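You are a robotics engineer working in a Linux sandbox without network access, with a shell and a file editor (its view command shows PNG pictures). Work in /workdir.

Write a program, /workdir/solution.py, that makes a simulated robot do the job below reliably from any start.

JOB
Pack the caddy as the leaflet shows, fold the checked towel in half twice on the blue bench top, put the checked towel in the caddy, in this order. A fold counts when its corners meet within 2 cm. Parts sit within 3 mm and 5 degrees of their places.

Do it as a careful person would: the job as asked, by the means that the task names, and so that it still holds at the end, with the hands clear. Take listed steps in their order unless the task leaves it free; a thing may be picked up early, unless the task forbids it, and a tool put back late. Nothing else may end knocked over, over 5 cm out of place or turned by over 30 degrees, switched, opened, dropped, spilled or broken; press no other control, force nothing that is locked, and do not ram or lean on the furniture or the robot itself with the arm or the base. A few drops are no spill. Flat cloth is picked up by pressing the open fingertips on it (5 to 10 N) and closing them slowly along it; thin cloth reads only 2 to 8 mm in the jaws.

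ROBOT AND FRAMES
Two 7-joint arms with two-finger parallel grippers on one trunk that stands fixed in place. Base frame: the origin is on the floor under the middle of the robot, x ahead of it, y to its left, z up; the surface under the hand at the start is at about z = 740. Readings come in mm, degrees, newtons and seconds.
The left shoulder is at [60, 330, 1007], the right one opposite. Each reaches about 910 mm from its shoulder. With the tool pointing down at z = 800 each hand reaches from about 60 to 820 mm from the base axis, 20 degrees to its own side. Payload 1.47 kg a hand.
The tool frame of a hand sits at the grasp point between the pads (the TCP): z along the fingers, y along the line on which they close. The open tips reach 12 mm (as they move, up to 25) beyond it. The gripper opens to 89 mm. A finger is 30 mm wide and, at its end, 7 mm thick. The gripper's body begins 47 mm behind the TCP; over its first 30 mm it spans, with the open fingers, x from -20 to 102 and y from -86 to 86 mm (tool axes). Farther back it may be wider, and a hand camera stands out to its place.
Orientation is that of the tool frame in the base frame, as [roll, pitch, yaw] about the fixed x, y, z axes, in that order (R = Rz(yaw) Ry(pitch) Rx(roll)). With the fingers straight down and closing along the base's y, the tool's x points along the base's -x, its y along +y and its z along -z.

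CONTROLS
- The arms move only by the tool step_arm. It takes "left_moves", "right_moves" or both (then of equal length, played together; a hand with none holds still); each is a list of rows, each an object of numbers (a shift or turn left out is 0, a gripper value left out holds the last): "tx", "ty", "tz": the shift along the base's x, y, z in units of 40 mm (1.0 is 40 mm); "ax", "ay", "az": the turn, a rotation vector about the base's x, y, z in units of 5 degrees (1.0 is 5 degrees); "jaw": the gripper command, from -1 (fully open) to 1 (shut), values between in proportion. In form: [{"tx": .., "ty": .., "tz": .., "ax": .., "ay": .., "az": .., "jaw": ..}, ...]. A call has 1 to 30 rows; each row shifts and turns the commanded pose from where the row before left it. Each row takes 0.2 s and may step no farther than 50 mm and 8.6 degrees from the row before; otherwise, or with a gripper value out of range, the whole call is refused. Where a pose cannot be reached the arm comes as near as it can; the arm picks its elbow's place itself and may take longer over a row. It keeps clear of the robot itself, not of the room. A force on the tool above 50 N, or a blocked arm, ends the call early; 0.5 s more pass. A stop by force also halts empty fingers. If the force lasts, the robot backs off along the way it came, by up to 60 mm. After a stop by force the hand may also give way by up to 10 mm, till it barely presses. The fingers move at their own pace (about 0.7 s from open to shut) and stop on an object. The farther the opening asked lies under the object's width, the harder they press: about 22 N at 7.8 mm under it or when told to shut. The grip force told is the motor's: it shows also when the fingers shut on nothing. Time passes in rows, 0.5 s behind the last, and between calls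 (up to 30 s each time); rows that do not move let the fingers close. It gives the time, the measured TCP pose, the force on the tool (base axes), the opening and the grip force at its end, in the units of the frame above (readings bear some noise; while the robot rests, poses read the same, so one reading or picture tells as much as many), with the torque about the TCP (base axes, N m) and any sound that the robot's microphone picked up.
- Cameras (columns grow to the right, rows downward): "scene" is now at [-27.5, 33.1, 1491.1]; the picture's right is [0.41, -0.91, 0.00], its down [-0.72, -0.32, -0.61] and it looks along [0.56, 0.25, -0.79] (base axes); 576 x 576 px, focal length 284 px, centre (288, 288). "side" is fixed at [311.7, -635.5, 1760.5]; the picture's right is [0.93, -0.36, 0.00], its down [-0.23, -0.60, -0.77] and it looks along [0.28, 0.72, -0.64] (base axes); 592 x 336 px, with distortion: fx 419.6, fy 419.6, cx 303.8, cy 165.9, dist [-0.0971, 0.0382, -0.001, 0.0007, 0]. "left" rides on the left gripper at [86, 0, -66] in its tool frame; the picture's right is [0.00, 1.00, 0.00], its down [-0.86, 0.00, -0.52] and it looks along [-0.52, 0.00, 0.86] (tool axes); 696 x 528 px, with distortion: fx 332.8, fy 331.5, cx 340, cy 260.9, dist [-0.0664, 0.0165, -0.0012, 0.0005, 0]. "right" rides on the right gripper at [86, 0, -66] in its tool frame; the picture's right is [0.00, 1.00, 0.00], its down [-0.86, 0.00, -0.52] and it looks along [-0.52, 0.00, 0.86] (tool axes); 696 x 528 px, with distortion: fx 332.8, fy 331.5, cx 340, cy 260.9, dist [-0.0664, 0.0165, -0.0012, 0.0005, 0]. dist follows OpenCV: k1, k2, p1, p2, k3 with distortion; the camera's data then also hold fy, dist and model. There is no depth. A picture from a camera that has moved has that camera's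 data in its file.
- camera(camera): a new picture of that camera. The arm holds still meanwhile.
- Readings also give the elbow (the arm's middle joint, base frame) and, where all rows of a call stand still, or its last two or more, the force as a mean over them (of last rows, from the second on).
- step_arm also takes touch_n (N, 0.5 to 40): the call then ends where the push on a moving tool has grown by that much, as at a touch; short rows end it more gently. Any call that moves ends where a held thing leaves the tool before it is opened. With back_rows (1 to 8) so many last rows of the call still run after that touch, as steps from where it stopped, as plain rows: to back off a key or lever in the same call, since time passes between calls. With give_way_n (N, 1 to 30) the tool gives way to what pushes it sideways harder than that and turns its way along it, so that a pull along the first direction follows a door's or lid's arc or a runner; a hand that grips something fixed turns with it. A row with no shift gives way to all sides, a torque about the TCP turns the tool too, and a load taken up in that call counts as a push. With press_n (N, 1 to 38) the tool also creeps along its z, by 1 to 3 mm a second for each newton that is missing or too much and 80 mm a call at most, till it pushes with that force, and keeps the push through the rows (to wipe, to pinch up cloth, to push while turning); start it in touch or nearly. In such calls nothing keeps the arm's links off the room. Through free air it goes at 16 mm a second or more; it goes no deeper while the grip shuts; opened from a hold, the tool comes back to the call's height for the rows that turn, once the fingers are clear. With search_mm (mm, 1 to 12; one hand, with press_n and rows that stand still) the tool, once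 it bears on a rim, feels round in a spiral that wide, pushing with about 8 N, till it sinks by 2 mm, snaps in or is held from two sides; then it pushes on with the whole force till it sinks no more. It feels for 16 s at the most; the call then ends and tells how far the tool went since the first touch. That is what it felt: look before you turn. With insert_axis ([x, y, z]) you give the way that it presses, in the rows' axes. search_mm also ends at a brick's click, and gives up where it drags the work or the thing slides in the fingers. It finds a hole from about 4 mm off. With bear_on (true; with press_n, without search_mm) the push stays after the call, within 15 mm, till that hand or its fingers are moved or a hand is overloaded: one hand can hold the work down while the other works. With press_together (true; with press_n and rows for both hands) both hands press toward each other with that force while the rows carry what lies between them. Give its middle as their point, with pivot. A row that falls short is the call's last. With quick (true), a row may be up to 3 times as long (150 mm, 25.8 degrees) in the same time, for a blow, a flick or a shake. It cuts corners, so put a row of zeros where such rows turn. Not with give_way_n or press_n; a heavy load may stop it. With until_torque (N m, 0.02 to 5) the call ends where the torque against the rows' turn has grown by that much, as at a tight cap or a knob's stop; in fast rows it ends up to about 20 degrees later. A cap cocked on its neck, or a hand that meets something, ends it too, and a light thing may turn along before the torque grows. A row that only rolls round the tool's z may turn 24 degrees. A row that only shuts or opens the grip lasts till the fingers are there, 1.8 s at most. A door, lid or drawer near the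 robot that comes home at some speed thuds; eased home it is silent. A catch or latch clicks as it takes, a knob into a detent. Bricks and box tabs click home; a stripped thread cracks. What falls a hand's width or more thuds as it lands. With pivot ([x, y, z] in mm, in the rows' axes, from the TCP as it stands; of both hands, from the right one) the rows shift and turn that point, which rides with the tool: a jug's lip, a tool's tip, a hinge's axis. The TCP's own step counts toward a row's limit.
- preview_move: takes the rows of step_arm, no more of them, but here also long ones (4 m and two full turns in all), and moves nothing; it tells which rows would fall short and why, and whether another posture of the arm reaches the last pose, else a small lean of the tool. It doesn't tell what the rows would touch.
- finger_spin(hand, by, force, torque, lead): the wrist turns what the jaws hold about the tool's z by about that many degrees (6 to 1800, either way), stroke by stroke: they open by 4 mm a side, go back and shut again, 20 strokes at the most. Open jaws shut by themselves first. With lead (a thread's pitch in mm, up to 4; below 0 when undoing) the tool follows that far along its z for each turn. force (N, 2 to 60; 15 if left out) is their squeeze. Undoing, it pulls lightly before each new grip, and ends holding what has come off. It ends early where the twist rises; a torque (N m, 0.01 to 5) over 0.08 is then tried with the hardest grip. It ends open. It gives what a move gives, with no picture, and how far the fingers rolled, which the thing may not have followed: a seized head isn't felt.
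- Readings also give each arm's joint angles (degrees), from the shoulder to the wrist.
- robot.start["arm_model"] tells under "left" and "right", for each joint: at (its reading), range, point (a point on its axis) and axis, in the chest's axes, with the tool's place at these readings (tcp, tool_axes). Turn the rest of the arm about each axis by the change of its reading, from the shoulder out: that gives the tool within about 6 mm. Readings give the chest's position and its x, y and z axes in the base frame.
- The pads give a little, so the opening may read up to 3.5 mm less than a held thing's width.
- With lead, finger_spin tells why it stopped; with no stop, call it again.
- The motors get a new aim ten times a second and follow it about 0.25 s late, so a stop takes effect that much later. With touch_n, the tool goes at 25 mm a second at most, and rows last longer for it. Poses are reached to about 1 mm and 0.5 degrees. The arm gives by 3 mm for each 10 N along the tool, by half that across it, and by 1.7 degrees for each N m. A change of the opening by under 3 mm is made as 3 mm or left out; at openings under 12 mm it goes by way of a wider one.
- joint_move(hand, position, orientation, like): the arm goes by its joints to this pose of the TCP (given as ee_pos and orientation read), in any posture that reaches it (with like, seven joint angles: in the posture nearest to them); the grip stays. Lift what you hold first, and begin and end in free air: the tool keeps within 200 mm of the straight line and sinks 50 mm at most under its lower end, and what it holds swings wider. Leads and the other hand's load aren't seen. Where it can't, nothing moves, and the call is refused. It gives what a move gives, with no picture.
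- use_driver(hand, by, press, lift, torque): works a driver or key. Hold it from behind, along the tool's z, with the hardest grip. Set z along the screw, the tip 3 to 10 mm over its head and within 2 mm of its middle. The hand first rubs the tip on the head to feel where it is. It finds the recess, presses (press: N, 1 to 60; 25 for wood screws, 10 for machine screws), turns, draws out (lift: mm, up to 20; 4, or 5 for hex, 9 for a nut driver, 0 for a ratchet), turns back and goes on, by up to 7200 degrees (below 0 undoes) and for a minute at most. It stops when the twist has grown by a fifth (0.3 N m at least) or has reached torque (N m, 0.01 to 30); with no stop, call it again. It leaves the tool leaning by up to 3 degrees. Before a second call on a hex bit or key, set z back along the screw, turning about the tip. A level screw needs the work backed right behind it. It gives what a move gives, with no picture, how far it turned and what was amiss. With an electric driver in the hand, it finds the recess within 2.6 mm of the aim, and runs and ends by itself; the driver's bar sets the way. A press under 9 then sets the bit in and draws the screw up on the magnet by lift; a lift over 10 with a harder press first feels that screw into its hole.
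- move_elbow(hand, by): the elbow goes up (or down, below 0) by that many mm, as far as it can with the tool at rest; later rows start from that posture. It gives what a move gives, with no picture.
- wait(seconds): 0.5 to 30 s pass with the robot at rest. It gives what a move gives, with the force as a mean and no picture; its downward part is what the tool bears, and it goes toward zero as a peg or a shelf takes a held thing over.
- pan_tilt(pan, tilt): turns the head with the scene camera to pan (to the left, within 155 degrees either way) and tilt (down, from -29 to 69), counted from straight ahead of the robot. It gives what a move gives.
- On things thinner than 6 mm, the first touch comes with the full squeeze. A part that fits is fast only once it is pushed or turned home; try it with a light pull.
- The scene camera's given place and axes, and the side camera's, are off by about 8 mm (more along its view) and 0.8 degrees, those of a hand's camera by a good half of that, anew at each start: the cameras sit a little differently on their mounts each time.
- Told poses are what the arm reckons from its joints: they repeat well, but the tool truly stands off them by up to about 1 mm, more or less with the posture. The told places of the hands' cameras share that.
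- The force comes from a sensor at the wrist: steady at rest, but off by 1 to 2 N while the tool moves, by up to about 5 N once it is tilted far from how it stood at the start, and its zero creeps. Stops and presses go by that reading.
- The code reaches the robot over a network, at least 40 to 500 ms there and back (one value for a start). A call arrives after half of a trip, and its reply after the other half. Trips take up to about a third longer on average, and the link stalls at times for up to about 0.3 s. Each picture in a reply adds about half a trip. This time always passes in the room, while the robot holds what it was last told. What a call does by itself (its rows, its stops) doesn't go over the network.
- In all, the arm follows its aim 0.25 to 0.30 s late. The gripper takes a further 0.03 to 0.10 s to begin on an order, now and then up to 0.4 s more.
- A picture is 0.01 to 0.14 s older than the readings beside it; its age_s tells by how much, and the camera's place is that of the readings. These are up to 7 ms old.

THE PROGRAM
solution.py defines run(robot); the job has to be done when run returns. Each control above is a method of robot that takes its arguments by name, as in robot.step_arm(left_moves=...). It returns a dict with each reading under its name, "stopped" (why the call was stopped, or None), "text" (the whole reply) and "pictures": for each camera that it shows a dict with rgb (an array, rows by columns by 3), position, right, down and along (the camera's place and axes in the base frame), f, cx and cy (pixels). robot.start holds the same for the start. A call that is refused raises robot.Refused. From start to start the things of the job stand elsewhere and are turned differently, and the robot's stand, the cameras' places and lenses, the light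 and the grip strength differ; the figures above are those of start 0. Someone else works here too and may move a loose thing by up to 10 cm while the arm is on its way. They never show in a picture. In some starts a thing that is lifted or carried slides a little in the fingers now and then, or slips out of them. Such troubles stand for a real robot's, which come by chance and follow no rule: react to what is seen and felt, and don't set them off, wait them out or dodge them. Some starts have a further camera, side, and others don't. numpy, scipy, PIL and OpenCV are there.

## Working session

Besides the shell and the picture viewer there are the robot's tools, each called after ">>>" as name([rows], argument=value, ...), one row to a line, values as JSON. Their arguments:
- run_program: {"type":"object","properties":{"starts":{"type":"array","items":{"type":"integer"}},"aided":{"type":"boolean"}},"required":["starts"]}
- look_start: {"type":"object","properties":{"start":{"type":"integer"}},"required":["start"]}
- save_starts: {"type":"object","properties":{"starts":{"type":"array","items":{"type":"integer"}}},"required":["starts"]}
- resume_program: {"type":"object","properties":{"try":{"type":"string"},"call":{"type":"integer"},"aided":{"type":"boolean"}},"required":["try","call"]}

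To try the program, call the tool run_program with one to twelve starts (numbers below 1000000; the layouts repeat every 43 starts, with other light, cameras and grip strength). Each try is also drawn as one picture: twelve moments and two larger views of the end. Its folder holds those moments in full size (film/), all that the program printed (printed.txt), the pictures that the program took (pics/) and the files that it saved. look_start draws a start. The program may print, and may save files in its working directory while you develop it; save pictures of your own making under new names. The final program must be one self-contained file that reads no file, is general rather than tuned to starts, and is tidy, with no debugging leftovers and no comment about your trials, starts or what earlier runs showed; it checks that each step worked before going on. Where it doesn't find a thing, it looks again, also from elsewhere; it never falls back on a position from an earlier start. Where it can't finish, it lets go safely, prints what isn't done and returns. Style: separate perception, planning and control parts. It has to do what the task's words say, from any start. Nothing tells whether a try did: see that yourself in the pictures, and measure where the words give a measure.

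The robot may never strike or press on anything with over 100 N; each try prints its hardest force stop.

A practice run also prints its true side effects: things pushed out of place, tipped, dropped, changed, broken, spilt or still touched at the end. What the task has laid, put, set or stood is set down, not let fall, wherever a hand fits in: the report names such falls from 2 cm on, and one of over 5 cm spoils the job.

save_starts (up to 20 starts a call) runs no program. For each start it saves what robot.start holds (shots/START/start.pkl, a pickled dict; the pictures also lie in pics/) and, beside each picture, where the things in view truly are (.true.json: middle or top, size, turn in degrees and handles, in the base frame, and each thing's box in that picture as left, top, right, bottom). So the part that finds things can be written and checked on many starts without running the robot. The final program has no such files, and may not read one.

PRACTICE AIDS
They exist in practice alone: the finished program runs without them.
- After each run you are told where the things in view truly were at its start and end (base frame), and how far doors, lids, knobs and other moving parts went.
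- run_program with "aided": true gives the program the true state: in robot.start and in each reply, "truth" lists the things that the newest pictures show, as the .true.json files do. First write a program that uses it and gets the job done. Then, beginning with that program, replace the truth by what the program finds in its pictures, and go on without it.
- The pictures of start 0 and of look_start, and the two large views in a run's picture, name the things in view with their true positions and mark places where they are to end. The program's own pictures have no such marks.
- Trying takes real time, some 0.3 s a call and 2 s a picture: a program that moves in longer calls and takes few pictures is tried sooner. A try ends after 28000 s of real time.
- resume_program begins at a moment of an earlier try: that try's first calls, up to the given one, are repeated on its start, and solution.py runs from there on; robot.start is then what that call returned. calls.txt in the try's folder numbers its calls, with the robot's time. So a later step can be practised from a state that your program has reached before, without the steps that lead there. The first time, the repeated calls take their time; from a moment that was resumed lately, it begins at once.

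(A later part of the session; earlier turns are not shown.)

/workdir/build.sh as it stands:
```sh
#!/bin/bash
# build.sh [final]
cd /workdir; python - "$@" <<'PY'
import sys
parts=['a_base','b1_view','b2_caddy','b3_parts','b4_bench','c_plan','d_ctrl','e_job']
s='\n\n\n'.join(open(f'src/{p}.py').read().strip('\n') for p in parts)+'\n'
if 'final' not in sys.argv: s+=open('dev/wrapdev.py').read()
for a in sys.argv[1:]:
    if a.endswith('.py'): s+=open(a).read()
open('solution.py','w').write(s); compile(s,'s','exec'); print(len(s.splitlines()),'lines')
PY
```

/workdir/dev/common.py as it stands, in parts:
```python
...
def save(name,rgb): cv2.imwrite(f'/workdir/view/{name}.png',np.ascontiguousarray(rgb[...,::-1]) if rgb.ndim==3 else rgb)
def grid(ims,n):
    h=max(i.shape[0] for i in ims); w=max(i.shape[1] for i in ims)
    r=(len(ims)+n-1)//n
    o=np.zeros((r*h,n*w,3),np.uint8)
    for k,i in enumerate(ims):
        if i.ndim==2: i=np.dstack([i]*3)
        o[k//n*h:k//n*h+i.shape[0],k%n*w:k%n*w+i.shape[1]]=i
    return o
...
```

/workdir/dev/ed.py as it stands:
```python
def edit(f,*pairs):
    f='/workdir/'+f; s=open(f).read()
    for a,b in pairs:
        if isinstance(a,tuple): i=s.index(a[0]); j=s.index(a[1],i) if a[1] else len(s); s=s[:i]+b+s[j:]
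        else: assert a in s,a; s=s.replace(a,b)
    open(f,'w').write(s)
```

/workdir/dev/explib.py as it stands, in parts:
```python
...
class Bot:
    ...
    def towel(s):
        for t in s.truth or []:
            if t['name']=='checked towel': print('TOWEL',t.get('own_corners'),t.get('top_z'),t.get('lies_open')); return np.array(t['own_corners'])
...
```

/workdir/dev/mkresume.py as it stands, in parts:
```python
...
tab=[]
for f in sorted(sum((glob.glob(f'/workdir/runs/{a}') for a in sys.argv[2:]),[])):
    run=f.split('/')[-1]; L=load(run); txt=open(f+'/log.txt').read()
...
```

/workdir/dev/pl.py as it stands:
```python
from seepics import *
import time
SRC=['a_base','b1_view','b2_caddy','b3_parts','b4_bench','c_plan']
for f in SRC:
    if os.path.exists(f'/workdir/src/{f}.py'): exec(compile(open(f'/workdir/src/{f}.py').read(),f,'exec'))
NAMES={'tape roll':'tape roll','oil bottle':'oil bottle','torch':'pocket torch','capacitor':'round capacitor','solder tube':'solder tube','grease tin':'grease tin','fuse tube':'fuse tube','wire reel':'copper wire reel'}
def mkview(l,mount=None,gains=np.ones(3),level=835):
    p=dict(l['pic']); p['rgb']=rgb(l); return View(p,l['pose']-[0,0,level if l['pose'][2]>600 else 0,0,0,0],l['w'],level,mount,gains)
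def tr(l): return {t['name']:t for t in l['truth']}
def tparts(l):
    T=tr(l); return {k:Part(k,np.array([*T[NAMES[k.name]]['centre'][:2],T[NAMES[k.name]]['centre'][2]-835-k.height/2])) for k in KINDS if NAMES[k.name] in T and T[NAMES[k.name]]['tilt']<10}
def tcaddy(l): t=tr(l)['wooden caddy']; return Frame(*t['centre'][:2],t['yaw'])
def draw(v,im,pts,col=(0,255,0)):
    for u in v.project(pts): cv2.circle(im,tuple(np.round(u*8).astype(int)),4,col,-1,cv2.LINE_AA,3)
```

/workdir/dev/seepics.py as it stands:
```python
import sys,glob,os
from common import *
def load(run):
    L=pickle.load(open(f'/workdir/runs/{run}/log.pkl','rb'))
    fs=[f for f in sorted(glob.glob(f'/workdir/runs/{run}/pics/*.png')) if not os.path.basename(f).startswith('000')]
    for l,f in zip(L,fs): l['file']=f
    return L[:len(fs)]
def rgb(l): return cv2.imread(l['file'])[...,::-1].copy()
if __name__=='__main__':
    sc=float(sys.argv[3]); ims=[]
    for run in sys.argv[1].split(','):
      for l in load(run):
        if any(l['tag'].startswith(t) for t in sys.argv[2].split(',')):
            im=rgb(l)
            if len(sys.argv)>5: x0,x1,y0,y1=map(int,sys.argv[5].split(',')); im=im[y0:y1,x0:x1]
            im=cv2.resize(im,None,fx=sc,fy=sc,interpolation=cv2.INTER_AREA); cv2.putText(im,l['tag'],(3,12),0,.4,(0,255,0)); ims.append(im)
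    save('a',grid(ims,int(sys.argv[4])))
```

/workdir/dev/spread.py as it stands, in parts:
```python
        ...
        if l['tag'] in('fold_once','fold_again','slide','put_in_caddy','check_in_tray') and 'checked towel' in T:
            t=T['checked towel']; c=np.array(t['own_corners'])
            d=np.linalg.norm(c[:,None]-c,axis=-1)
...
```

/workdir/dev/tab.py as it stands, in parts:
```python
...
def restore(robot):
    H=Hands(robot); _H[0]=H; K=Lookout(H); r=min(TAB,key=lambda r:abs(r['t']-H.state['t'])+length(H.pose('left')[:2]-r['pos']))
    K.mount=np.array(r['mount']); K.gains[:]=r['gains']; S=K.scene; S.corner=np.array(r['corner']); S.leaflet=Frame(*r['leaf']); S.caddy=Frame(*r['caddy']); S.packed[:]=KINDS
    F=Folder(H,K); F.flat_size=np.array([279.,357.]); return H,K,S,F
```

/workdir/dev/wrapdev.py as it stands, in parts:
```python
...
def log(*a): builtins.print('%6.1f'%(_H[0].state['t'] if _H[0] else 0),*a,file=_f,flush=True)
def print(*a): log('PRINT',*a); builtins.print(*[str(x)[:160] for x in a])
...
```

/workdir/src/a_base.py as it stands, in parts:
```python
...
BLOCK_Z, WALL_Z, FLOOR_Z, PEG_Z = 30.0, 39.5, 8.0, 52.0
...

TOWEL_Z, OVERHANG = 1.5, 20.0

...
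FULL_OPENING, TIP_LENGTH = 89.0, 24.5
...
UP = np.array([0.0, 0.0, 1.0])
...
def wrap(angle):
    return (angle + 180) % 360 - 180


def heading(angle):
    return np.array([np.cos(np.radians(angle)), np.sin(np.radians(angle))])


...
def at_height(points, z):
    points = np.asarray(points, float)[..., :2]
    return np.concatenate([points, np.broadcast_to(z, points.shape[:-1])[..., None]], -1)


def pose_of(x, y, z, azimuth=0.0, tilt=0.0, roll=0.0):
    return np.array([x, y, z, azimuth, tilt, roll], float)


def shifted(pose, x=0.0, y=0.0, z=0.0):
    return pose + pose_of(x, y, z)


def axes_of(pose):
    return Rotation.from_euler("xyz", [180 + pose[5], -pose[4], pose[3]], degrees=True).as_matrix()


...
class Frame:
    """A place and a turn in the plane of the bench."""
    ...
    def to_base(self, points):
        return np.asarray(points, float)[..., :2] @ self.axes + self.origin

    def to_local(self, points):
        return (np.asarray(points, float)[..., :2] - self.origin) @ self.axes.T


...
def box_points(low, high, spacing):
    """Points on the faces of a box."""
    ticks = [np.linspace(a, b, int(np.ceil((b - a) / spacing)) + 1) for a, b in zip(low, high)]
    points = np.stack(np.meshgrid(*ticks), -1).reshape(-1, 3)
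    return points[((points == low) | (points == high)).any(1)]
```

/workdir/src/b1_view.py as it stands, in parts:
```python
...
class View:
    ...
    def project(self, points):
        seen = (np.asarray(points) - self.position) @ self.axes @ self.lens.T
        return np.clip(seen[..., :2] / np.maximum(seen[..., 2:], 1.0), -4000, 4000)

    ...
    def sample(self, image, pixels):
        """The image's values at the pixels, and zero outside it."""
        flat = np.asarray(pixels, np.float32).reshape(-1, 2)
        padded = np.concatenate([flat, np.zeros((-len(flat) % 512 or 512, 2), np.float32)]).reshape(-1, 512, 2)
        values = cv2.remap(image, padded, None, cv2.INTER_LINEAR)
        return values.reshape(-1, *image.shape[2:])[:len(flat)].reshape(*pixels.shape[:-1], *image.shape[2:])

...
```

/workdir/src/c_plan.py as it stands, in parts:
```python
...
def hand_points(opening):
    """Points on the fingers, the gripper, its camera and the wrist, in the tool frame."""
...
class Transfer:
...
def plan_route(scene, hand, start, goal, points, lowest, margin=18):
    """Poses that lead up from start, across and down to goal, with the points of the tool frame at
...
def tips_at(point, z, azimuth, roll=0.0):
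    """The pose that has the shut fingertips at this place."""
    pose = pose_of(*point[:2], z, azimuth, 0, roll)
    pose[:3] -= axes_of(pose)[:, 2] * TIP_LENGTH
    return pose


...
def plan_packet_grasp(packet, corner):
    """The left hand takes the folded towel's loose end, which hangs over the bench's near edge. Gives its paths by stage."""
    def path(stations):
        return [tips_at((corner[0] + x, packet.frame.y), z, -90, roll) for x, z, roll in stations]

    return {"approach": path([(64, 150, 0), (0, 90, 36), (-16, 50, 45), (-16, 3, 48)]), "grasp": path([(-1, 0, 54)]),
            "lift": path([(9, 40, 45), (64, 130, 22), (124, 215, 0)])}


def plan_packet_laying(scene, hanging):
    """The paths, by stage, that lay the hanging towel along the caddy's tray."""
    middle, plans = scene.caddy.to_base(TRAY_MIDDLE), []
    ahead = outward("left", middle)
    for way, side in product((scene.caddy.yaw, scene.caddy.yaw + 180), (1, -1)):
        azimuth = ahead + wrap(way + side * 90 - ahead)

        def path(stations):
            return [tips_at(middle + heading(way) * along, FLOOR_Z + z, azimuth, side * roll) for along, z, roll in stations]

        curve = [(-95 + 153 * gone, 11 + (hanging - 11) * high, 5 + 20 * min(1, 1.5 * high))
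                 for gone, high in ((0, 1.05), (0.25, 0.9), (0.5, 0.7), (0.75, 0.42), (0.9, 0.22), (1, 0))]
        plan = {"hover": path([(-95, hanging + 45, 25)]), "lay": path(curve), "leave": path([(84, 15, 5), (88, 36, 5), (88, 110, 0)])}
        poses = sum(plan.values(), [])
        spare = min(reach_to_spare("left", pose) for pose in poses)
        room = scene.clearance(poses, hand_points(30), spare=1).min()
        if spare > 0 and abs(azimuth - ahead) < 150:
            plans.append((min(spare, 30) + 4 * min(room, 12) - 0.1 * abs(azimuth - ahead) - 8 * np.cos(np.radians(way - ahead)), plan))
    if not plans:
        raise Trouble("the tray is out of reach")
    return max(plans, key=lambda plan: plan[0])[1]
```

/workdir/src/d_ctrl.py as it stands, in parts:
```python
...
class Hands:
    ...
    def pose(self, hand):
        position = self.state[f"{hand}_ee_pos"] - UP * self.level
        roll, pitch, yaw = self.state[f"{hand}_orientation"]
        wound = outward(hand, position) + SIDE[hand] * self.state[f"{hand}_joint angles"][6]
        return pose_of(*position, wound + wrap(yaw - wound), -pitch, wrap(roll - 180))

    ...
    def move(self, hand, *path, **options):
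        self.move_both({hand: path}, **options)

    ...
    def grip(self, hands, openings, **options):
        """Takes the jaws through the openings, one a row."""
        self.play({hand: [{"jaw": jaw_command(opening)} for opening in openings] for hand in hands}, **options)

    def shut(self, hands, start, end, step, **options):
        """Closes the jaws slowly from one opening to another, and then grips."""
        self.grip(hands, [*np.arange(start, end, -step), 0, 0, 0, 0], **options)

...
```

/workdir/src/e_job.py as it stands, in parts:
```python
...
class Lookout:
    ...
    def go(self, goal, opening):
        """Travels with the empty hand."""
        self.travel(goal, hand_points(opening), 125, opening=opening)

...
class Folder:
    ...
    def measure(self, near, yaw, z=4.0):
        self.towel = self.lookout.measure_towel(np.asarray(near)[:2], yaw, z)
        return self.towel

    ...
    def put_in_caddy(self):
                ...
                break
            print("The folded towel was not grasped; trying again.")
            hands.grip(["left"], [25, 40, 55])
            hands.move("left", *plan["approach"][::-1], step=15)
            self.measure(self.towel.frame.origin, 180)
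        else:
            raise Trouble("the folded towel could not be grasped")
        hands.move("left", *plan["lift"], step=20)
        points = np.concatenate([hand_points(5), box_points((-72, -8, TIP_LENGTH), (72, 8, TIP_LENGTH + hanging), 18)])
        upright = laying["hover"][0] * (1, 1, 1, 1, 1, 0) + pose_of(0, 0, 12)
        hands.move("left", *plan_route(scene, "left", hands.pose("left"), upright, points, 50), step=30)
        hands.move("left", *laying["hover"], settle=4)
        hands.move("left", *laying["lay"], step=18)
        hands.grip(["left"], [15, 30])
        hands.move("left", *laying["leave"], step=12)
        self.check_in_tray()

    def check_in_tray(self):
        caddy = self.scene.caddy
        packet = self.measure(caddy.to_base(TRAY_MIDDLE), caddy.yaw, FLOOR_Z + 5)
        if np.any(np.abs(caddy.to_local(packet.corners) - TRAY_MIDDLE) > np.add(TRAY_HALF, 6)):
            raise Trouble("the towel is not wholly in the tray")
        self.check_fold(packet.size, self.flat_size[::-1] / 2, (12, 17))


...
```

>>> resume_program(try="026_start20", call=168, aided=true)

```text
start 20: the program crashed; ended at 456 s after 3 calls; force stops 0; side effects: none; picture: runs/027_start20/film.png
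truly, at the start (base frame, mm): wooden caddy middle [445.0, 662.0, 861.0], turned 101.0 degrees; oil bottle middle [486.0, 441.0, 890.0], turned -99.0 degrees; tape roll middle [661.0, 120.0, 844.0], turned 174.0 degrees; round capacitor middle [596.0, 269.0, 869.0], turned -152.0 degrees; pocket torch middle [684.0, 267.0, 890.0], turned 174.0 degrees; grease tin middle [623.0, 399.0, 858.0], turned 64.0 degrees; solder tube middle [580.0, -18.0, 872.0], turned -165.0 degrees; copper wire reel middle [831.0, 88.0, 860.0], turned 135.0 degrees; fuse tube middle [497.0, -13.0, 862.0], turned -102.0 degrees; checked towel middle [397.0, 225.0, 836.0], its own corners [[261.0, 43.0, 836.0], [540.0, 51.0, 836.0], [525.0, 405.0, 836.0], [256.0, 400.0, 836.0]], 100% lying open; blue bench top top [635.0, 395.0, 835.0], turned -90.0 degrees; caddy top [502.0, 673.0, 843.0], turned 101.0 degrees
truly, at the end (base frame, mm): wooden caddy middle [438.0, 653.0, 861.0], turned 100.0 degrees; oil bottle middle [331.0, 539.0, 898.0], turned -48.0 degrees; tape roll middle [320.0, 602.0, 874.0], turned -122.0 degrees; round capacitor middle [309.0, 662.0, 877.0], turned -85.0 degrees; pocket torch middle [298.0, 723.0, 898.0], turned -123.0 degrees; grease tin middle [390.0, 549.0, 866.0], turned -135.0 degrees; solder tube middle [379.0, 612.0, 880.0], turned -89.0 degrees; copper wire reel middle [368.0, 673.0, 868.0], turned -98.0 degrees; fuse tube middle [358.0, 734.0, 870.0], turned -19.0 degrees; checked towel middle [298.0, 61.0, 839.0], its own corners [[208.0, 121.0, 840.0], [207.0, 125.0, 838.0], [218.0, 128.0, 837.0], [218.0, 127.0, 836.0]], 28% lying open; blue bench top top [635.0, 395.0, 835.0], turned -90.0 degrees; caddy top [495.0, 663.0, 843.0], turned 100.0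 degrees; open fan base middle [590.0, -490.0, 775.0], turned -90.0 degrees
Traceback (most recent call last):
  File "solution.py", line 1769, in run
    H,K,S,F=restore(robot); F.measure(S.corner+(70,max(60,S.corner[1]+105)-S.corner[1]),180)
                            ~~~~~~~~~^^^^^^^^^^^^^^^^^^^^^^^^^^^^^^^^^^^^^^^^^^^^^^^^^^^^^^^
  File "solution.py", line 1542, in measure
    self.towel = self.lookout.measure_towel(np.asarray(near)[:2], yaw, z)
                 ~~~~~~~~~~~~~~~~~~~~~~~~~~^^^^^^^^^^^^^^^^^^^^^^^^^^^^^^
  File "solution.py", line 1727, in g
    try: r=f(*a,**k)
           ~^^^^^^^^
  File "solution.py", line 1364, in measure_towel
    views = self.look_down_on(at_height(near - 30 * heading(0), z), [np.clip(-ahead, -50, 50)], 400)
  File "solution.py", line 1245, in look_down_on
    return self.look_from(plan_looks(self.scene, point, turns, distance, tilts))
           ~~~~~~~~~~~~~~^^^^^^^^^^^^^^^^^^^^^^^^^^^^^^^^^^^^^^^^^^^^^^^^^^^^^^^
  File "solution.py", line 1238, in look_from
    views.append(self.look())
                 ~~~~~~~~~^^
  File "solution.py", line 1209, in look
    return View(hands.picture(), hands.pose("left"), hands.opening("left"), hands.level, self.mount, self.gains)
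                ~~~~~~~~~~~~~^^
  File "solution.py", line 1746, in picture
    tag=[f.name for f in traceback.extract_stack() if f.name in('survey','calibrate','approach','sight_caddy','transfer','search_for','pack_all','fold_once','fold_again','slide','put_in_caddy','check_in_tray')][-1]
        ~~~~~~~~~~~~~~~~~~~~~~~~~~~~~~~~~~~~~~~~~~~~~~~~~~~~~~~~~~~~~~~~~~~~~~~~~~~~~~~~~~~~~~~~~~~~~~~~~~~~~~~~~~~~~~~~~~~~~~~~~~~~~~~~~~~~~~~~~~~~~~~~~~~~~~~~~~~~~~~~~~~~~~~~~~~~~~~~~~~~~~~~~~~~~~~~~~~~~~~~~~^^^^
IndexError: list index out of range
```

>>> resume_program(try="026_start18", call=176, aided=true)

```text
start 18: the program crashed; ended at 417 s after 3 calls; force stops 0; side effects: none; picture: runs/028_start18/film.png
truly, at the start (base frame, mm): wooden caddy middle [343.0, 681.0, 861.0], turned 8.0 degrees; oil bottle middle [757.0, 406.0, 890.0], turned -26.0 degrees; tape roll middle [662.0, 218.0, 844.0], turned -93.0 degrees; round capacitor middle [634.0, 54.0, 869.0], turned -108.0 degrees; pocket torch middle [756.0, 475.0, 890.0], turned 48.0 degrees; grease tin middle [575.0, 444.0, 858.0], turned 21.0 degrees; solder tube middle [724.0, 162.0, 872.0], turned -112.0 degrees; copper wire reel middle [489.0, 26.0, 860.0], turned 6.0 degrees; fuse tube middle [554.0, 246.0, 862.0], turned 130.0 degrees; checked towel middle [336.0, 270.0, 836.0], its own corners [[197.0, 91.0, 836.0], [476.0, 94.0, 836.0], [467.0, 448.0, 836.0], [198.0, 448.0, 836.0]], 99% lying open; blue bench top top [585.0, 495.0, 835.0], turned -90.0 degrees; caddy top [351.0, 623.0, 843.0], turned 8.0 degrees
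truly, at the end (base frame, mm): wooden caddy middle [345.0, 677.0, 861.0], turned 8.0 degrees; oil bottle middle [235.0, 788.0, 898.0], turned 18.0 degrees; tape roll middle [298.0, 797.0, 874.0], turned -81.0 degrees; round capacitor middle [360.0, 805.0, 877.0], turned -33.0 degrees; pocket torch middle [421.0, 813.0, 898.0], turned 80.0 degrees; grease tin middle [244.0, 729.0, 866.0], turned 84.0 degrees; solder tube middle [306.0, 737.0, 880.0], turned -28.0 degrees; copper wire reel middle [368.0, 746.0, 868.0], turned 54.0 degrees; fuse tube middle [428.0, 754.0, 870.0], turned -161.0 degrees; checked towel middle [244.0, 62.0, 838.0], its own corners [[158.0, 124.0, 839.0], [159.0, 128.0, 836.0], [162.0, 129.0, 835.0], [162.0, 129.0, 834.0]], 27% lying open; caddy top [353.0, 619.0, 843.0], turned 8.0 degrees; open fan base middle [540.0, -390.0, 775.0], turned -90.0 degrees
Traceback (most recent call last):
  File "solution.py", line 1769, in run
    H,K,S,F=restore(robot); F.measure(S.corner+(70,max(60,S.corner[1]+105)-S.corner[1]),180)
                            ~~~~~~~~~^^^^^^^^^^^^^^^^^^^^^^^^^^^^^^^^^^^^^^^^^^^^^^^^^^^^^^^
  File "solution.py", line 1542, in measure
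    self.towel = self.lookout.measure_towel(np.asarray(near)[:2], yaw, z)
                 ~~~~~~~~~~~~~~~~~~~~~~~~~~^^^^^^^^^^^^^^^^^^^^^^^^^^^^^^
  File "solution.py", line 1727, in g
    try: r=f(*a,**k)
           ~^^^^^^^^
  File "solution.py", line 1364, in measure_towel
    views = self.look_down_on(at_height(near - 30 * heading(0), z), [np.clip(-ahead, -50, 50)], 400)
  File "solution.py", line 1245, in look_down_on
    return self.look_from(plan_looks(self.scene, point, turns, distance, tilts))
           ~~~~~~~~~~~~~~^^^^^^^^^^^^^^^^^^^^^^^^^^^^^^^^^^^^^^^^^^^^^^^^^^^^^^^
  File "solution.py", line 1238, in look_from
    views.append(self.look())
                 ~~~~~~~~~^^
  File "solution.py", line 1209, in look
    return View(hands.picture(), hands.pose("left"), hands.opening("left"), hands.level, self.mount, self.gains)
                ~~~~~~~~~~~~~^^
  File "solution.py", line 1746, in picture
    tag=[f.name for f in traceback.extract_stack() if f.name in('survey','calibrate','approach','sight_caddy','transfer','search_for','pack_all','fold_once','fold_again','slide','put_in_caddy','check_in_tray')][-1]
        ~~~~~~~~~~~~~~~~~~~~~~~~~~~~~~~~~~~~~~~~~~~~~~~~~~~~~~~~~~~~~~~~~~~~~~~~~~~~~~~~~~~~~~~~~~~~~~~~~~~~~~~~~~~~~~~~~~~~~~~~~~~~~~~~~~~~~~~~~~~~~~~~~~~~~~~~~~~~~~~~~~~~~~~~~~~~~~~~~~~~~~~~~~~~~~~~~~~~~~~~~~^^^^
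IndexError: list index out of range
```

```bash
cd /workdir; sed -i "s/if f.name in('survey',/if f.name in('run','survey',/" dev/wrapdev.py; cat > dev/tail.py <<'EOF'
_run2=run
def run(robot):
    try: _run2(robot)
    except Exception as e: log(traceback.format_exc()); builtins.print('EXC',repr(e)[:200],[f.name for f in traceback.extract_tb(e.__traceback__)][-3:])
EOF
./build.sh dev/tab.py dev/exp1.py dev/tail.py
```

```text
1786 lines
```

>>> resume_program(try="026_start20", call=168, aided=true)

```text
start 20: the program ran to its end; ended at 496 s after 25 calls; force stops 0; side effects: none; picture: runs/029_start20/film.png
truly, at the start (base frame, mm): wooden caddy middle [445.0, 662.0, 861.0], turned 101.0 degrees; oil bottle middle [486.0, 441.0, 890.0], turned -99.0 degrees; tape roll middle [661.0, 120.0, 844.0], turned 174.0 degrees; round capacitor middle [596.0, 269.0, 869.0], turned -152.0 degrees; pocket torch middle [684.0, 267.0, 890.0], turned 174.0 degrees; grease tin middle [623.0, 399.0, 858.0], turned 64.0 degrees; solder tube middle [580.0, -18.0, 872.0], turned -165.0 degrees; copper wire reel middle [831.0, 88.0, 860.0], turned 135.0 degrees; fuse tube middle [497.0, -13.0, 862.0], turned -102.0 degrees; checked towel middle [397.0, 225.0, 836.0], its own corners [[261.0, 43.0, 836.0], [540.0, 51.0, 836.0], [525.0, 405.0, 836.0], [256.0, 400.0, 836.0]], 100% lying open; blue bench top top [635.0, 395.0, 835.0], turned -90.0 degrees; caddy top [502.0, 673.0, 843.0], turned 101.0 degrees
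truly, at the end (base frame, mm): wooden caddy middle [438.0, 653.0, 861.0], turned 100.0 degrees; oil bottle middle [331.0, 539.0, 898.0], turned -48.0 degrees; tape roll middle [320.0, 602.0, 874.0], turned -122.0 degrees; round capacitor middle [309.0, 662.0, 877.0], turned -85.0 degrees; pocket torch middle [298.0, 723.0, 898.0], turned -123.0 degrees; grease tin middle [390.0, 549.0, 866.0], turned -135.0 degrees; solder tube middle [379.0, 612.0, 880.0], turned -89.0 degrees; copper wire reel middle [368.0, 673.0, 868.0], turned -98.0 degrees; fuse tube middle [358.0, 734.0, 870.0], turned -19.0 degrees; checked towel middle [496.0, 650.0, 848.0], its own corners [[452.0, 560.0, 850.0], [446.0, 560.0, 846.0], [440.0, 570.0, 844.0], [460.0, 545.0, 844.0]], 26% lying open; blue bench top top [635.0, 395.0, 835.0], turned -90.0 degrees; caddy top [495.0, 663.0, 843.0], turned 100.0 degrees; caddy leaflet middle [854.0, 583.0, 968.0], turned -81.0 degrees; open fan base middle [590.0, -490.0, 775.0], turned -90.0 degrees
pre 12 [[-63,-18,5],[-67,-19,3],[-70,-8,2],[-69,-8,1]] w 54.5
grasp 20 [[-62,-17,18],[-65,-24,7],[-69,-14,1],[-67,-14,-2]] w 5.2
lift 39 [[-62,5,23],[-65,-14,20],[-68,-13,9],[-59,-31,8]] w 4.3
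carry 26 [[-64,5,22],[-66,-15,18],[-69,-14,7],[-65,-17,8]] w 4.3
hover 25 [[-63,-7,22],[-65,-24,9],[-69,-18,1],[-65,-19,0]] w 4.3
roll 25.0
mid 27 [[-64,-3,23],[-63,-24,12],[-69,-19,1],[-65,-20,4]] w 4.3
mid 29 [[-63,-1,22],[-65,-22,13],[-69,-16,0],[-62,-24,3]] w 4.3
laid 40 [[-56,9,28],[-62,-25,14],[-67,-19,4],[-54,-29,14]] w 4.3
open 28 [[-60,-14,24],[-64,-29,8],[-69,-22,-2],[-55,-38,10]] w 29.5
left 32 [[-61,-6,-98],[-67,-5,-102],[-71,6,-104],[-56,-22,-104]] w 29.5
```

>>> resume_program(try="026_start18", call=176, aided=true)

```text
start 18: the program ran to its end; ended at 457 s after 25 calls; force stops 0; side effects: none; picture: runs/030_start18/film.png
truly, at the start (base frame, mm): wooden caddy middle [343.0, 681.0, 861.0], turned 8.0 degrees; oil bottle middle [757.0, 406.0, 890.0], turned -26.0 degrees; tape roll middle [662.0, 218.0, 844.0], turned -93.0 degrees; round capacitor middle [634.0, 54.0, 869.0], turned -108.0 degrees; pocket torch middle [756.0, 475.0, 890.0], turned 48.0 degrees; grease tin middle [575.0, 444.0, 858.0], turned 21.0 degrees; solder tube middle [724.0, 162.0, 872.0], turned -112.0 degrees; copper wire reel middle [489.0, 26.0, 860.0], turned 6.0 degrees; fuse tube middle [554.0, 246.0, 862.0], turned 130.0 degrees; checked towel middle [336.0, 270.0, 836.0], its own corners [[197.0, 91.0, 836.0], [476.0, 94.0, 836.0], [467.0, 448.0, 836.0], [198.0, 448.0, 836.0]], 99% lying open; blue bench top top [585.0, 495.0, 835.0], turned -90.0 degrees; caddy top [351.0, 623.0, 843.0], turned 8.0 degrees
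truly, at the end (base frame, mm): wooden caddy middle [345.0, 677.0, 861.0], turned 8.0 degrees; oil bottle middle [235.0, 788.0, 898.0], turned 18.0 degrees; tape roll middle [298.0, 797.0, 874.0], turned -81.0 degrees; round capacitor middle [360.0, 805.0, 877.0], turned -33.0 degrees; pocket torch middle [421.0, 813.0, 898.0], turned 80.0 degrees; grease tin middle [244.0, 729.0, 866.0], turned 84.0 degrees; solder tube middle [306.0, 737.0, 880.0], turned -28.0 degrees; copper wire reel middle [368.0, 746.0, 868.0], turned 54.0 degrees; fuse tube middle [428.0, 754.0, 870.0], turned -161.0 degrees; checked towel middle [348.0, 615.0, 848.0], its own corners [[267.0, 542.0, 844.0], [268.0, 541.0, 845.0], [280.0, 540.0, 847.0], [281.0, 544.0, 850.0]], 26% lying open; blue bench top top [585.0, 495.0, 835.0], turned -90.0 degrees; caddy top [353.0, 619.0, 843.0], turned 8.0 degrees; dustpan middle [-40.0, 810.0, 832.0], turned 90.0 degrees; open fan base middle [540.0, -390.0, 775.0], turned -90.0 degrees
pre 8 [[-65,-18,3],[-69,-17,0],[-70,-14,-1],[-70,-14,-2]] w 54.3
grasp 11 [[-65,-18,11],[-67,-20,5],[-70,-16,3],[-69,-16,0]] w 6.8
lift 46 [[-64,9,20],[-66,-13,18],[-68,-14,14],[-56,-36,10]] w 4.4
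carry 31 [[-53,38,18],[-66,19,18],[-67,19,14],[-65,9,13]] w 4.4
hover 45 [[-24,53,-11],[-41,50,-4],[-43,46,-8],[-57,25,4]] w 4.4
roll -25.0
mid 22 [[-58,38,9],[-59,35,9],[-66,24,6],[-63,16,9]] w 4.4
mid 17 [[-63,27,17],[-64,25,16],[-69,12,11],[-64,10,12]] w 4.4
laid 10 [[-63,23,16],[-65,22,17],[-67,16,13],[-61,13,16]] w 4.4
open 12 [[-65,34,5],[-65,33,7],[-69,23,4],[-64,22,6]] w 29.7
left 15 [[-65,9,-109],[-66,8,-108],[-69,-4,-106],[-65,-5,-103]] w 29.7
```

```bash
cd /workdir/dev; ./py - <<'EOF'
from pl import *
ims=[]
for r in ('029_start20','030_start18'):
    fs=[f for f in sorted(glob.glob(f'/workdir/runs/{r}/pics/*left.png')) if not os.path.basename(f).startswith('000')][-10:]
    for f,t in zip(fs,'pre grasp lift carry hover mid mid laid open left'.split()):
        if t in('grasp','lift','hover','laid','open'):
            im=cv2.imread(f)[...,::-1][150:528,130:560].copy(); im=cv2.resize(im,None,fx=.65,fy=.65,interpolation=cv2.INTER_AREA); cv2.putText(im,t,(3,14),0,.5,(0,255,0)); ims.append(im)
save('a',grid(ims,5))
EOF
```

```text
(no output)
```

View /workdir/view/a.png

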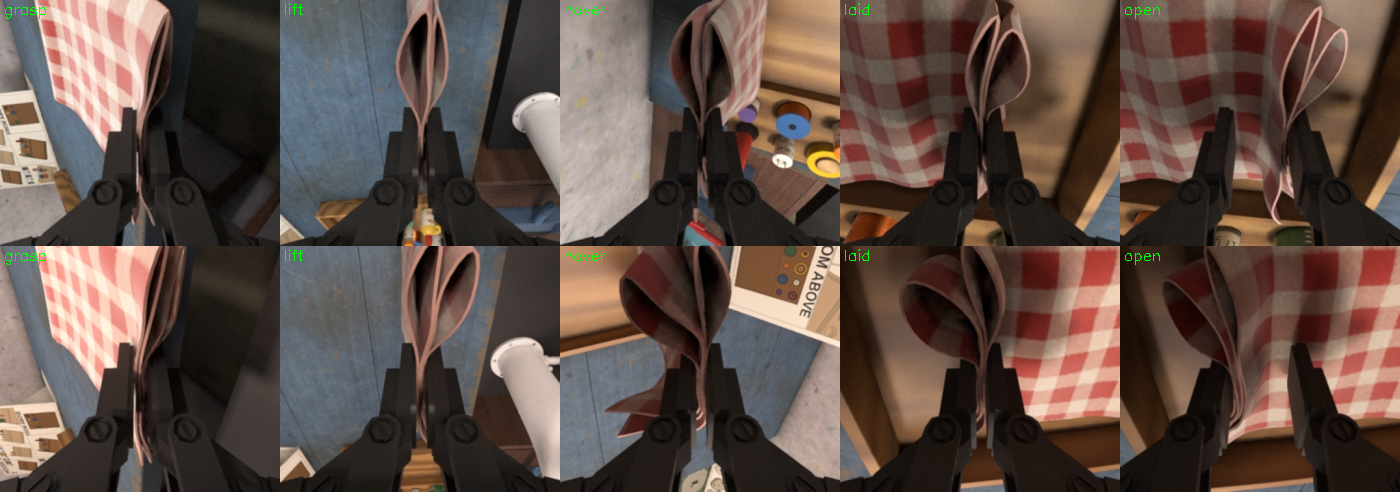

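```bash
cd /workdir/dev; cat > exp1.py <<'EOF'
OFF=28
def snap(H,tag):
    r=H.robot.camera(camera='left'); t=[t for t in r['truth'] if t['name']=='checked towel']
    if not t: builtins.print(tag,'-'); return
    p=H.pose('left'); c=np.array(t[0]['own_corners'])-UP*835; tip=p[:3]+axes_of(p)[:,2]*TIP_LENGTH
    loc=np.column_stack([Frame(*tip[:2],p[3]).to_local(c),c[:,2]-tip[2]])
    builtins.print(tag,'%d'%np.linalg.norm(c[:,None]-c,axis=-1).max(),str(loc.round().astype(int).tolist()).replace(' ',''))
def run(robot):
    H,K,S,F=restore(robot); F.measure(S.corner+(70,max(60,S.corner[1]+105)-S.corner[1]),180)
    hanging=F.towel.size[0]-OVERHANG+2; laying=plan_packet_laying(S,hanging); plan=plan_packet_grasp(F.towel,S.corner)
    for P in (plan,laying):
        for k in P: P[k]=[shifted(p,*(-OFF*heading(p[3]))) for p in P[k]]
    K.go(plan['approach'][0],55); H.move('left',*plan['approach'][1:]); H.move('left',*plan['grasp'],step=10); snap(H,'pre')
    H.shut(['left'],47,10,8)
    H.move('left',*plan['lift'],step=20)
    points = np.concatenate([hand_points(5), box_points((-72+OFF, -8, TIP_LENGTH), (72+OFF, 8, TIP_LENGTH + hanging), 18)])
    upright = laying["hover"][0] * (1, 1, 1, 1, 1, 0) + pose_of(0, 0, 12)
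    H.move("left", *plan_route(S, "left", H.pose("left"), upright, points, 50), step=30)
    H.move("left", *laying["hover"], settle=4); snap(H,'hover')
    H.move("left", *laying["lay"], step=18); snap(H,'laid')
    H.grip(["left"], [15, 30])
    H.move("left", *laying["leave"], step=12); snap(H,'left')
    F.check_in_tray()
EOF
cat > see_exp.py <<'EOF'
from pl import *
import sys
ims=[]
for r in sorted(sum((glob.glob(f'/workdir/runs/{a}') for a in sys.argv[1:]),[])):
    fs=[f for f in sorted(glob.glob(f'{r}/pics/*left.png')) if not os.path.basename(f).startswith('000')]
    for f in fs[2:4]:
        im=cv2.imread(f)[...,::-1][0:528,100:600].copy(); ims.append(cv2.resize(im,(210,222),interpolation=cv2.INTER_AREA))
    l=pickle.load(open(r+'/log.pkl','rb'))[-1]; l['file']=fs[-1]; v=mkview(l,l['mount']); c=tcaddy(l)
    g=np.stack(np.meshgrid(np.linspace(-135,135,280),np.linspace(45,-165,222)),-1)
    im=v.sample(v.rgb,v.project(at_height(c.to_base(g),13))).clip(0,255).astype(np.uint8); cv2.putText(im,r.split('/')[-1],(3,14),0,.5,(0,255,0)); ims[-2:]=[np.hstack(ims[-2:]+[im])]
save('a',grid(ims,2))
EOF
cd ..; ./build.sh dev/tab.py dev/exp1.py dev/tail.py
```

```text
1788 lines
```

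>>> resume_program(try="026_start20", call=168, aided=true)

```text
start 20: the program ran to its end; ended at 505 s after 21 calls; force stops 0; side effects: none; picture: runs/031_start20/film.png
truly, at the start (base frame, mm): wooden caddy middle [445.0, 662.0, 861.0], turned 101.0 degrees; oil bottle middle [486.0, 441.0, 890.0], turned -99.0 degrees; tape roll middle [661.0, 120.0, 844.0], turned 174.0 degrees; round capacitor middle [596.0, 269.0, 869.0], turned -152.0 degrees; pocket torch middle [684.0, 267.0, 890.0], turned 174.0 degrees; grease tin middle [623.0, 399.0, 858.0], turned 64.0 degrees; solder tube middle [580.0, -18.0, 872.0], turned -165.0 degrees; copper wire reel middle [831.0, 88.0, 860.0], turned 135.0 degrees; fuse tube middle [497.0, -13.0, 862.0], turned -102.0 degrees; checked towel middle [397.0, 225.0, 836.0], its own corners [[261.0, 43.0, 836.0], [540.0, 51.0, 836.0], [525.0, 405.0, 836.0], [256.0, 400.0, 836.0]], 100% lying open; blue bench top top [635.0, 395.0, 835.0], turned -90.0 degrees; caddy top [502.0, 673.0, 843.0], turned 101.0 degrees
truly, at the end (base frame, mm): wooden caddy middle [438.0, 653.0, 861.0], turned 100.0 degrees; oil bottle middle [331.0, 539.0, 898.0], turned -48.0 degrees; tape roll middle [320.0, 602.0, 874.0], turned -122.0 degrees; round capacitor middle [309.0, 662.0, 877.0], turned -85.0 degrees; pocket torch middle [298.0, 723.0, 898.0], turned -123.0 degrees; grease tin middle [390.0, 549.0, 866.0], turned -135.0 degrees; solder tube middle [379.0, 612.0, 880.0], turned -89.0 degrees; copper wire reel middle [368.0, 673.0, 868.0], turned -98.0 degrees; fuse tube middle [358.0, 734.0, 870.0], turned -19.0 degrees; checked towel middle [491.0, 663.0, 848.0], its own corners [[448.0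, 568.0, 850.0], [447.0, 564.0, 845.0], [441.0, 575.0, 845.0], [444.0, 573.0, 844.0]], 26% lying open; blue bench top top [635.0, 395.0, 835.0], turned -90.0 degrees; caddy top [495.0, 663.0, 843.0], turned 100.0 degrees; open fan base middle [590.0, -490.0, 775.0], turned -90.0 degrees
pre 12 [[-35,-18,5],[-39,-19,3],[-42,-8,2],[-41,-8,1]]
hover 16 [[-36,-4,21],[-41,-5,20],[-43,-3,8],[-38,-8,5]]
laid 19 [[-36,1,20],[-41,-2,19],[-42,-9,6],[-37,-10,4]]
left 12 [[-34,3,-97],[-36,0,-102],[-40,11,-102],[-37,9,-103]]
EXC Trouble('the folded towel measures [189. 157.] mm instead of [178. 140.]') ['run', 'check_in_tray', 'check_fold']
```

>>> resume_program(try="026_start18", call=176, aided=true)

```text
start 18: the program ran to its end; ended at 458 s after 19 calls; force stops 0; side effects: none; picture: runs/032_start18/film.png
truly, at the start (base frame, mm): wooden caddy middle [343.0, 681.0, 861.0], turned 8.0 degrees; oil bottle middle [757.0, 406.0, 890.0], turned -26.0 degrees; tape roll middle [662.0, 218.0, 844.0], turned -93.0 degrees; round capacitor middle [634.0, 54.0, 869.0], turned -108.0 degrees; pocket torch middle [756.0, 475.0, 890.0], turned 48.0 degrees; grease tin middle [575.0, 444.0, 858.0], turned 21.0 degrees; solder tube middle [724.0, 162.0, 872.0], turned -112.0 degrees; copper wire reel middle [489.0, 26.0, 860.0], turned 6.0 degrees; fuse tube middle [554.0, 246.0, 862.0], turned 130.0 degrees; checked towel middle [336.0, 270.0, 836.0], its own corners [[197.0, 91.0, 836.0], [476.0, 94.0, 836.0], [467.0, 448.0, 836.0], [198.0, 448.0, 836.0]], 99% lying open; blue bench top top [585.0, 495.0, 835.0], turned -90.0 degrees; caddy top [351.0, 623.0, 843.0], turned 8.0 degrees
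truly, at the end (base frame, mm): wooden caddy middle [345.0, 677.0, 861.0], turned 8.0 degrees; oil bottle middle [235.0, 788.0, 898.0], turned 18.0 degrees; tape roll middle [298.0, 797.0, 874.0], turned -81.0 degrees; round capacitor middle [360.0, 805.0, 877.0], turned -33.0 degrees; pocket torch middle [421.0, 813.0, 898.0], turned 80.0 degrees; grease tin middle [244.0, 729.0, 866.0], turned 84.0 degrees; solder tube middle [306.0, 737.0, 880.0], turned -28.0 degrees; copper wire reel middle [368.0, 746.0, 868.0], turned 54.0 degrees; fuse tube middle [428.0, 754.0, 870.0], turned -161.0 degrees; checked towel middle [348.0, 612.0, 848.0], its own corners [[260.0, 543.0, 844.0], [264.0, 544.0, 846.0], [279.0, 542.0, 847.0], [278.0, 548.0, 850.0]], 27% lying open; blue bench top top [585.0, 495.0, 835.0], turned -90.0 degrees; caddy top [353.0, 619.0, 843.0], turned 8.0 degrees; open fan base middle [540.0, -390.0, 775.0], turned -90.0 degrees
pre 8 [[-37,-18,4],[-41,-17,1],[-42,-14,0],[-42,-14,-1]]
hover 15 [[-37,19,13],[-40,13,16],[-44,6,14],[-36,3,16]]
laid 13 [[-37,11,18],[-41,7,17],[-43,6,14],[-36,-2,17]]
left 19 [[-31,14,-107],[-31,10,-105],[-35,-5,-104],[-29,-5,-101]]
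```

```bash
cd /workdir/dev; ./py see_exp.py '031*' '032*'
```

```text
(no output)
```

View /workdir/view/a.png

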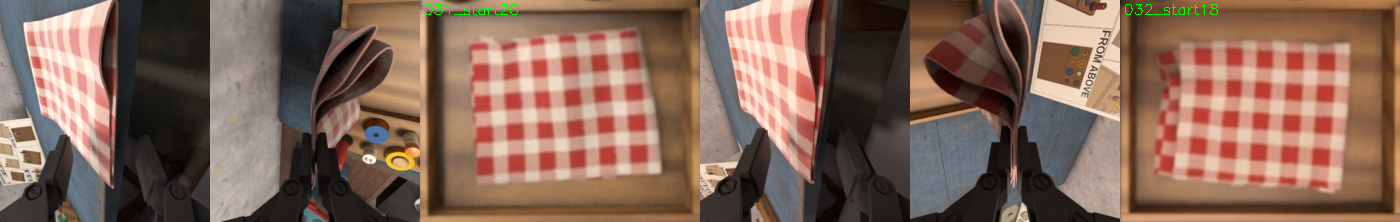

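```bash
cd /workdir/dev; cat > /tmp/e3.py <<'EOF'
from ed import edit
edit('src/c_plan.py',
('''    """The left hand takes the folded towel's loose end, which hangs over the bench's near edge. Gives its paths by stage."""
    def path(stations):
        return [tips_at((corner[0] + x, packet.frame.y), z, -90, roll) for x, z, roll in stations]
''','''    """The left hand takes the folded towel's loose end, which hangs over the bench's near edge, toward the side
    with the four corners, which keeps them together. Gives its paths by stage."""
    def path(stations):
        return [tips_at((corner[0] + x, packet.frame.y + TOWARD_CORNERS), z, -90, roll) for x, z, roll in stations]
'''),
('''    """The paths, by stage, that lay the hanging towel along the caddy's tray."""''','''    """The paths, by stage, that lay the hanging towel along the caddy's tray, the same side up as before."""'''),
('''    for way, side in product((scene.caddy.yaw, scene.caddy.yaw + 180), (1, -1)):
        azimuth = ahead + wrap(way + side * 90 - ahead)

        def path(stations):
            return [tips_at(middle + heading(way) * along, FLOOR_Z + z, azimuth, side * roll) for along, z, roll in stations]
''','''    for way in (scene.caddy.yaw, scene.caddy.yaw + 180):
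        azimuth, lane = ahead + wrap(way + 90 - ahead), Frame(*middle, way)

        def path(stations):
            return [tips_at(lane.to_base((along, -TOWARD_CORNERS)), FLOOR_Z + z, azimuth, roll) for along, z, roll in stations]
'''))
edit('src/a_base.py',('TOWEL_Z, OVERHANG = 1.5, 20.0','TOWEL_Z, OVERHANG, TOWARD_CORNERS = 1.5, 20.0, 24.0'))
edit('src/e_job.py',('''box_points((-72, -8, TIP_LENGTH), (72, 8, TIP_LENGTH + hanging), 18)])''','''towel])'''),
('''        points = np.concatenate([hand_points(5), ''','''        towel = box_points((TOWARD_CORNERS - 85, -8, TIP_LENGTH), (TOWARD_CORNERS + 72, 8, TIP_LENGTH + hanging), 18)
        points = np.concatenate([hand_points(5), '''),
('self.flat_size[::-1] / 2, (12, 17))','self.flat_size[::-1] / 2, (20, 22))'))
edit('dev/exp1.py',('OFF=28','OFF=24'),(('    for P in (plan','    K.go('),''))
EOF
./py /tmp/e3.py; cd ..; ./build.sh dev/tab.py dev/exp1.py dev/tail.py; cd dev; ./py - <<'EOF'
from pl import *
LAY=pickle.load(open('layouts.pkl','rb')); print(type(LAY), (list(LAY.items()) if isinstance(LAY,dict) else LAY)[0].__repr__()[:400])
EOF
```

```text
1788 lines
<class 'dict'> (0, ({'caddy': (438.0, 597.0, -180.0), 'leaflet': None, 'towel': array([[321.,  66.],
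       [600.,  68.],
       [594., 422.],
       [324., 423.]]), 'parts': {'tape roll': array([710., 315.,   0.]), 'oil bottle': array([617.,  10.,   0.]), 'torch': array([694., 541.,   0.]), 'capacitor': array([709., 208.,   0.]), 'solder tube': array([659., -53.,   0.]), 'grease tin': array([648., 406.,   0.]),
```

>>> resume_program(try="026_start18", call=176, aided=true)

```text
start 18: the program ran to its end; ended at 451 s after 19 calls; force stops 0; side effects: none; picture: runs/033_start18/film.png
truly, at the start (base frame, mm): wooden caddy middle [343.0, 681.0, 861.0], turned 8.0 degrees; oil bottle middle [757.0, 406.0, 890.0], turned -26.0 degrees; tape roll middle [662.0, 218.0, 844.0], turned -93.0 degrees; round capacitor middle [634.0, 54.0, 869.0], turned -108.0 degrees; pocket torch middle [756.0, 475.0, 890.0], turned 48.0 degrees; grease tin middle [575.0, 444.0, 858.0], turned 21.0 degrees; solder tube middle [724.0, 162.0, 872.0], turned -112.0 degrees; copper wire reel middle [489.0, 26.0, 860.0], turned 6.0 degrees; fuse tube middle [554.0, 246.0, 862.0], turned 130.0 degrees; checked towel middle [336.0, 270.0, 836.0], its own corners [[197.0, 91.0, 836.0], [476.0, 94.0, 836.0], [467.0, 448.0, 836.0], [198.0, 448.0, 836.0]], 99% lying open; blue bench top top [585.0, 495.0, 835.0], turned -90.0 degrees; caddy top [351.0, 623.0, 843.0], turned 8.0 degrees
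truly, at the end (base frame, mm): wooden caddy middle [345.0, 677.0, 861.0], turned 8.0 degrees; oil bottle middle [235.0, 788.0, 898.0], turned 18.0 degrees; tape roll middle [298.0, 797.0, 874.0], turned -81.0 degrees; round capacitor middle [360.0, 805.0, 877.0], turned -33.0 degrees; pocket torch middle [421.0, 813.0, 898.0], turned 80.0 degrees; grease tin middle [244.0, 729.0, 866.0], turned 84.0 degrees; solder tube middle [306.0, 737.0, 880.0], turned -28.0 degrees; copper wire reel middle [368.0, 746.0, 868.0], turned 54.0 degrees; fuse tube middle [428.0, 754.0, 870.0], turned -161.0 degrees; checked towel middle [345.0, 621.0, 847.0], its own corners [[259.0, 672.0, 852.0], [254.0, 671.0, 849.0], [253.0, 674.0, 848.0], [247.0, 668.0, 844.0]], 26% lying open; blue bench top top [585.0, 495.0, 835.0], turned -90.0 degrees; caddy top [353.0, 619.0, 843.0], turned 8.0 degrees; open fan base middle [540.0, -390.0, 775.0], turned -90.0 degrees
pre 8 [[-41,-19,5],[-45,-18,2],[-46,-15,1],[-46,-15,0]]
hover 16 [[-40,-4,21],[-42,-6,22],[-45,-11,14],[-42,-16,10]]
laid 17 [[-39,3,23],[-43,2,23],[-43,-11,17],[-40,-13,15]]
left 14 [[-42,2,-101],[-42,-3,-104],[-45,-3,-105],[-40,-10,-109]]
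```

>>> resume_program(try="025_start14", call=224, aided=true)

```text
start 14: the program ran to its end; ended at 567 s after 19 calls; force stops 0; side effects: none; picture: runs/034_start14/film.png
truly, at the start (base frame, mm): wooden caddy middle [439.0, 640.0, 861.0], turned -108.0 degrees; oil bottle middle [406.0, -31.0, 890.0], turned -171.0 degrees; tape roll middle [703.0, 340.0, 844.0], turned 109.0 degrees; round capacitor middle [598.0, -7.0, 869.0], turned 70.0 degrees; pocket torch middle [586.0, 257.0, 890.0], turned -67.0 degrees; grease tin middle [698.0, 164.0, 858.0], turned 37.0 degrees; solder tube middle [658.0, 7.0, 872.0], turned -10.0 degrees; copper wire reel middle [604.0, 122.0, 860.0], turned 139.0 degrees; fuse tube middle [693.0, -64.0, 862.0], turned -13.0 degrees; checked towel middle [400.0, 236.0, 836.0], its own corners [[233.0, 82.0, 836.0], [508.0, 39.0, 836.0], [559.0, 390.0, 836.0], [293.0, 434.0, 836.0]], 100% lying open; blue bench top top [635.0, 395.0, 835.0], turned -90.0 degrees; caddy top [384.0, 658.0, 843.0], turned -108.0 degrees; open fan base middle [590.0, -490.0, 775.0], turned -90.0 degrees
truly, at the end (base frame, mm): wooden caddy middle [433.0, 632.0, 861.0], turned -109.0 degrees; oil bottle middle [583.0, 682.0, 898.0], turned -91.0 degrees; tape roll middle [563.0, 621.0, 874.0], turned -176.0 degrees; round capacitor middle [544.0, 562.0, 877.0], turned 129.0 degrees; pocket torch middle [524.0, 504.0, 898.0], turned -36.0 degrees; grease tin middle [524.0, 702.0, 866.0], turned 17.0 degrees; solder tube middle [505.0, 650.0, 876.0], turned 98.0 degrees; copper wire reel middle [485.0, 580.0, 868.0], turned -77.0 degrees; fuse tube middle [465.0, 523.0, 870.0], turned 36.0 degrees; checked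 towel middle [373.0, 643.0, 849.0], its own corners [[293.0, 587.0, 867.0], [291.0, 587.0, 864.0], [289.0, 587.0, 862.0], [288.0, 583.0, 844.0]], 26% lying open; blue bench top top [635.0, 395.0, 835.0], turned -90.0 degrees; caddy top [378.0, 651.0, 843.0], turned -109.0 degrees; open fan base middle [590.0, -490.0, 775.0], turned -90.0 degrees
pre 8 [[-40,-16,3],[-45,-16,1],[-45,-17,-1],[-45,-16,-4]]
hover 24 [[-38,3,22],[-41,-1,20],[-44,-9,18],[-38,-19,12]]
laid 31 [[-30,16,20],[-40,6,19],[-44,-5,20],[-38,-14,17]]
left 23 [[-37,2,-86],[-39,1,-89],[-41,0,-91],[-41,-4,-109]]
```

>>> resume_program(try="026_start24", call=190, aided=true)

```text
start 24: the program ran to its end; ended at 483 s after 19 calls; force stops 0; side effects: none; picture: runs/035_start24/film.png
truly, at the start (base frame, mm): wooden caddy middle [387.0, 586.0, 861.0], turned -106.0 degrees; oil bottle middle [744.0, -13.0, 890.0], turned 66.0 degrees; tape roll middle [687.0, 62.0, 844.0], turned -34.0 degrees; round capacitor middle [573.0, 227.0, 869.0], turned -159.0 degrees; pocket torch middle [516.0, 358.0, 890.0], turned -11.0 degrees; grease tin middle [688.0, 334.0, 858.0], turned -13.0 degrees; solder tube middle [363.0, -54.0, 872.0], turned 119.0 degrees; copper wire reel middle [536.0, 55.0, 860.0], turned 53.0 degrees; fuse tube middle [522.0, -56.0, 862.0], turned 87.0 degrees; checked towel middle [361.0, 145.0, 836.0], its own corners [[221.0, -33.0, 836.0], [500.0, -32.0, 836.0], [494.0, 322.0, 836.0], [224.0, 324.0, 836.0]], 99% lying open; blue bench top top [585.0, 345.0, 835.0], turned -90.0 degrees; caddy top [331.0, 602.0, 843.0], turned -106.0 degrees; caddy leaflet middle [716.0, 648.0, 968.0], turned -96.0 degrees
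truly, at the end (base frame, mm): wooden caddy middle [384.0, 584.0, 861.0], turned -106.0 degrees; oil bottle middle [530.0, 640.0, 898.0], turned 128.0 degrees; tape roll middle [514.0, 579.0, 874.0], turned -4.0 degrees; round capacitor middle [498.0, 519.0, 877.0], turned -114.0 degrees; pocket torch middle [481.0, 459.0, 898.0], turned 5.0 degrees; grease tin middle [472.0, 657.0, 866.0], turned -64.0 degrees; solder tube middle [454.0, 595.0, 880.0], turned 145.0 degrees; copper wire reel middle [438.0, 535.0, 868.0], turned -158.0 degrees; fuse tube middle [422.0, 475.0, 870.0], turned 152.0 degrees; checked towel middle [325.0, 594.0, 847.0], its own corners [[239.0, 535.0, 849.0], [239.0, 536.0, 847.0], [242.0, 536.0, 846.0], [244.0, 523.0, 844.0]], 26% lying open; blue bench top top [585.0, 345.0, 835.0], turned -90.0 degrees; caddy top [328.0, 599.0, 843.0], turned -106.0 degrees; open fan base middle [540.0, -540.0, 775.0], turned -90.0 degrees; run capacitor middle [481.0, -328.0, 749.0], turned -82.0 degrees
pre 6 [[-44,-14,5],[-45,-14,3],[-42,-11,2],[-42,-10,0]]
hover 21 [[-42,3,21],[-45,-9,15],[-43,-9,11],[-38,-14,9]]
laid 26 [[-38,14,19],[-44,-7,17],[-41,-9,13],[-35,-12,14]]
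left 14 [[-44,2,-101],[-44,3,-103],[-41,3,-104],[-36,-8,-106]]
```

```bash
cd /workdir/dev; ./py see_exp.py '033*' '034*' '035*'
```

```text
(no output)
```

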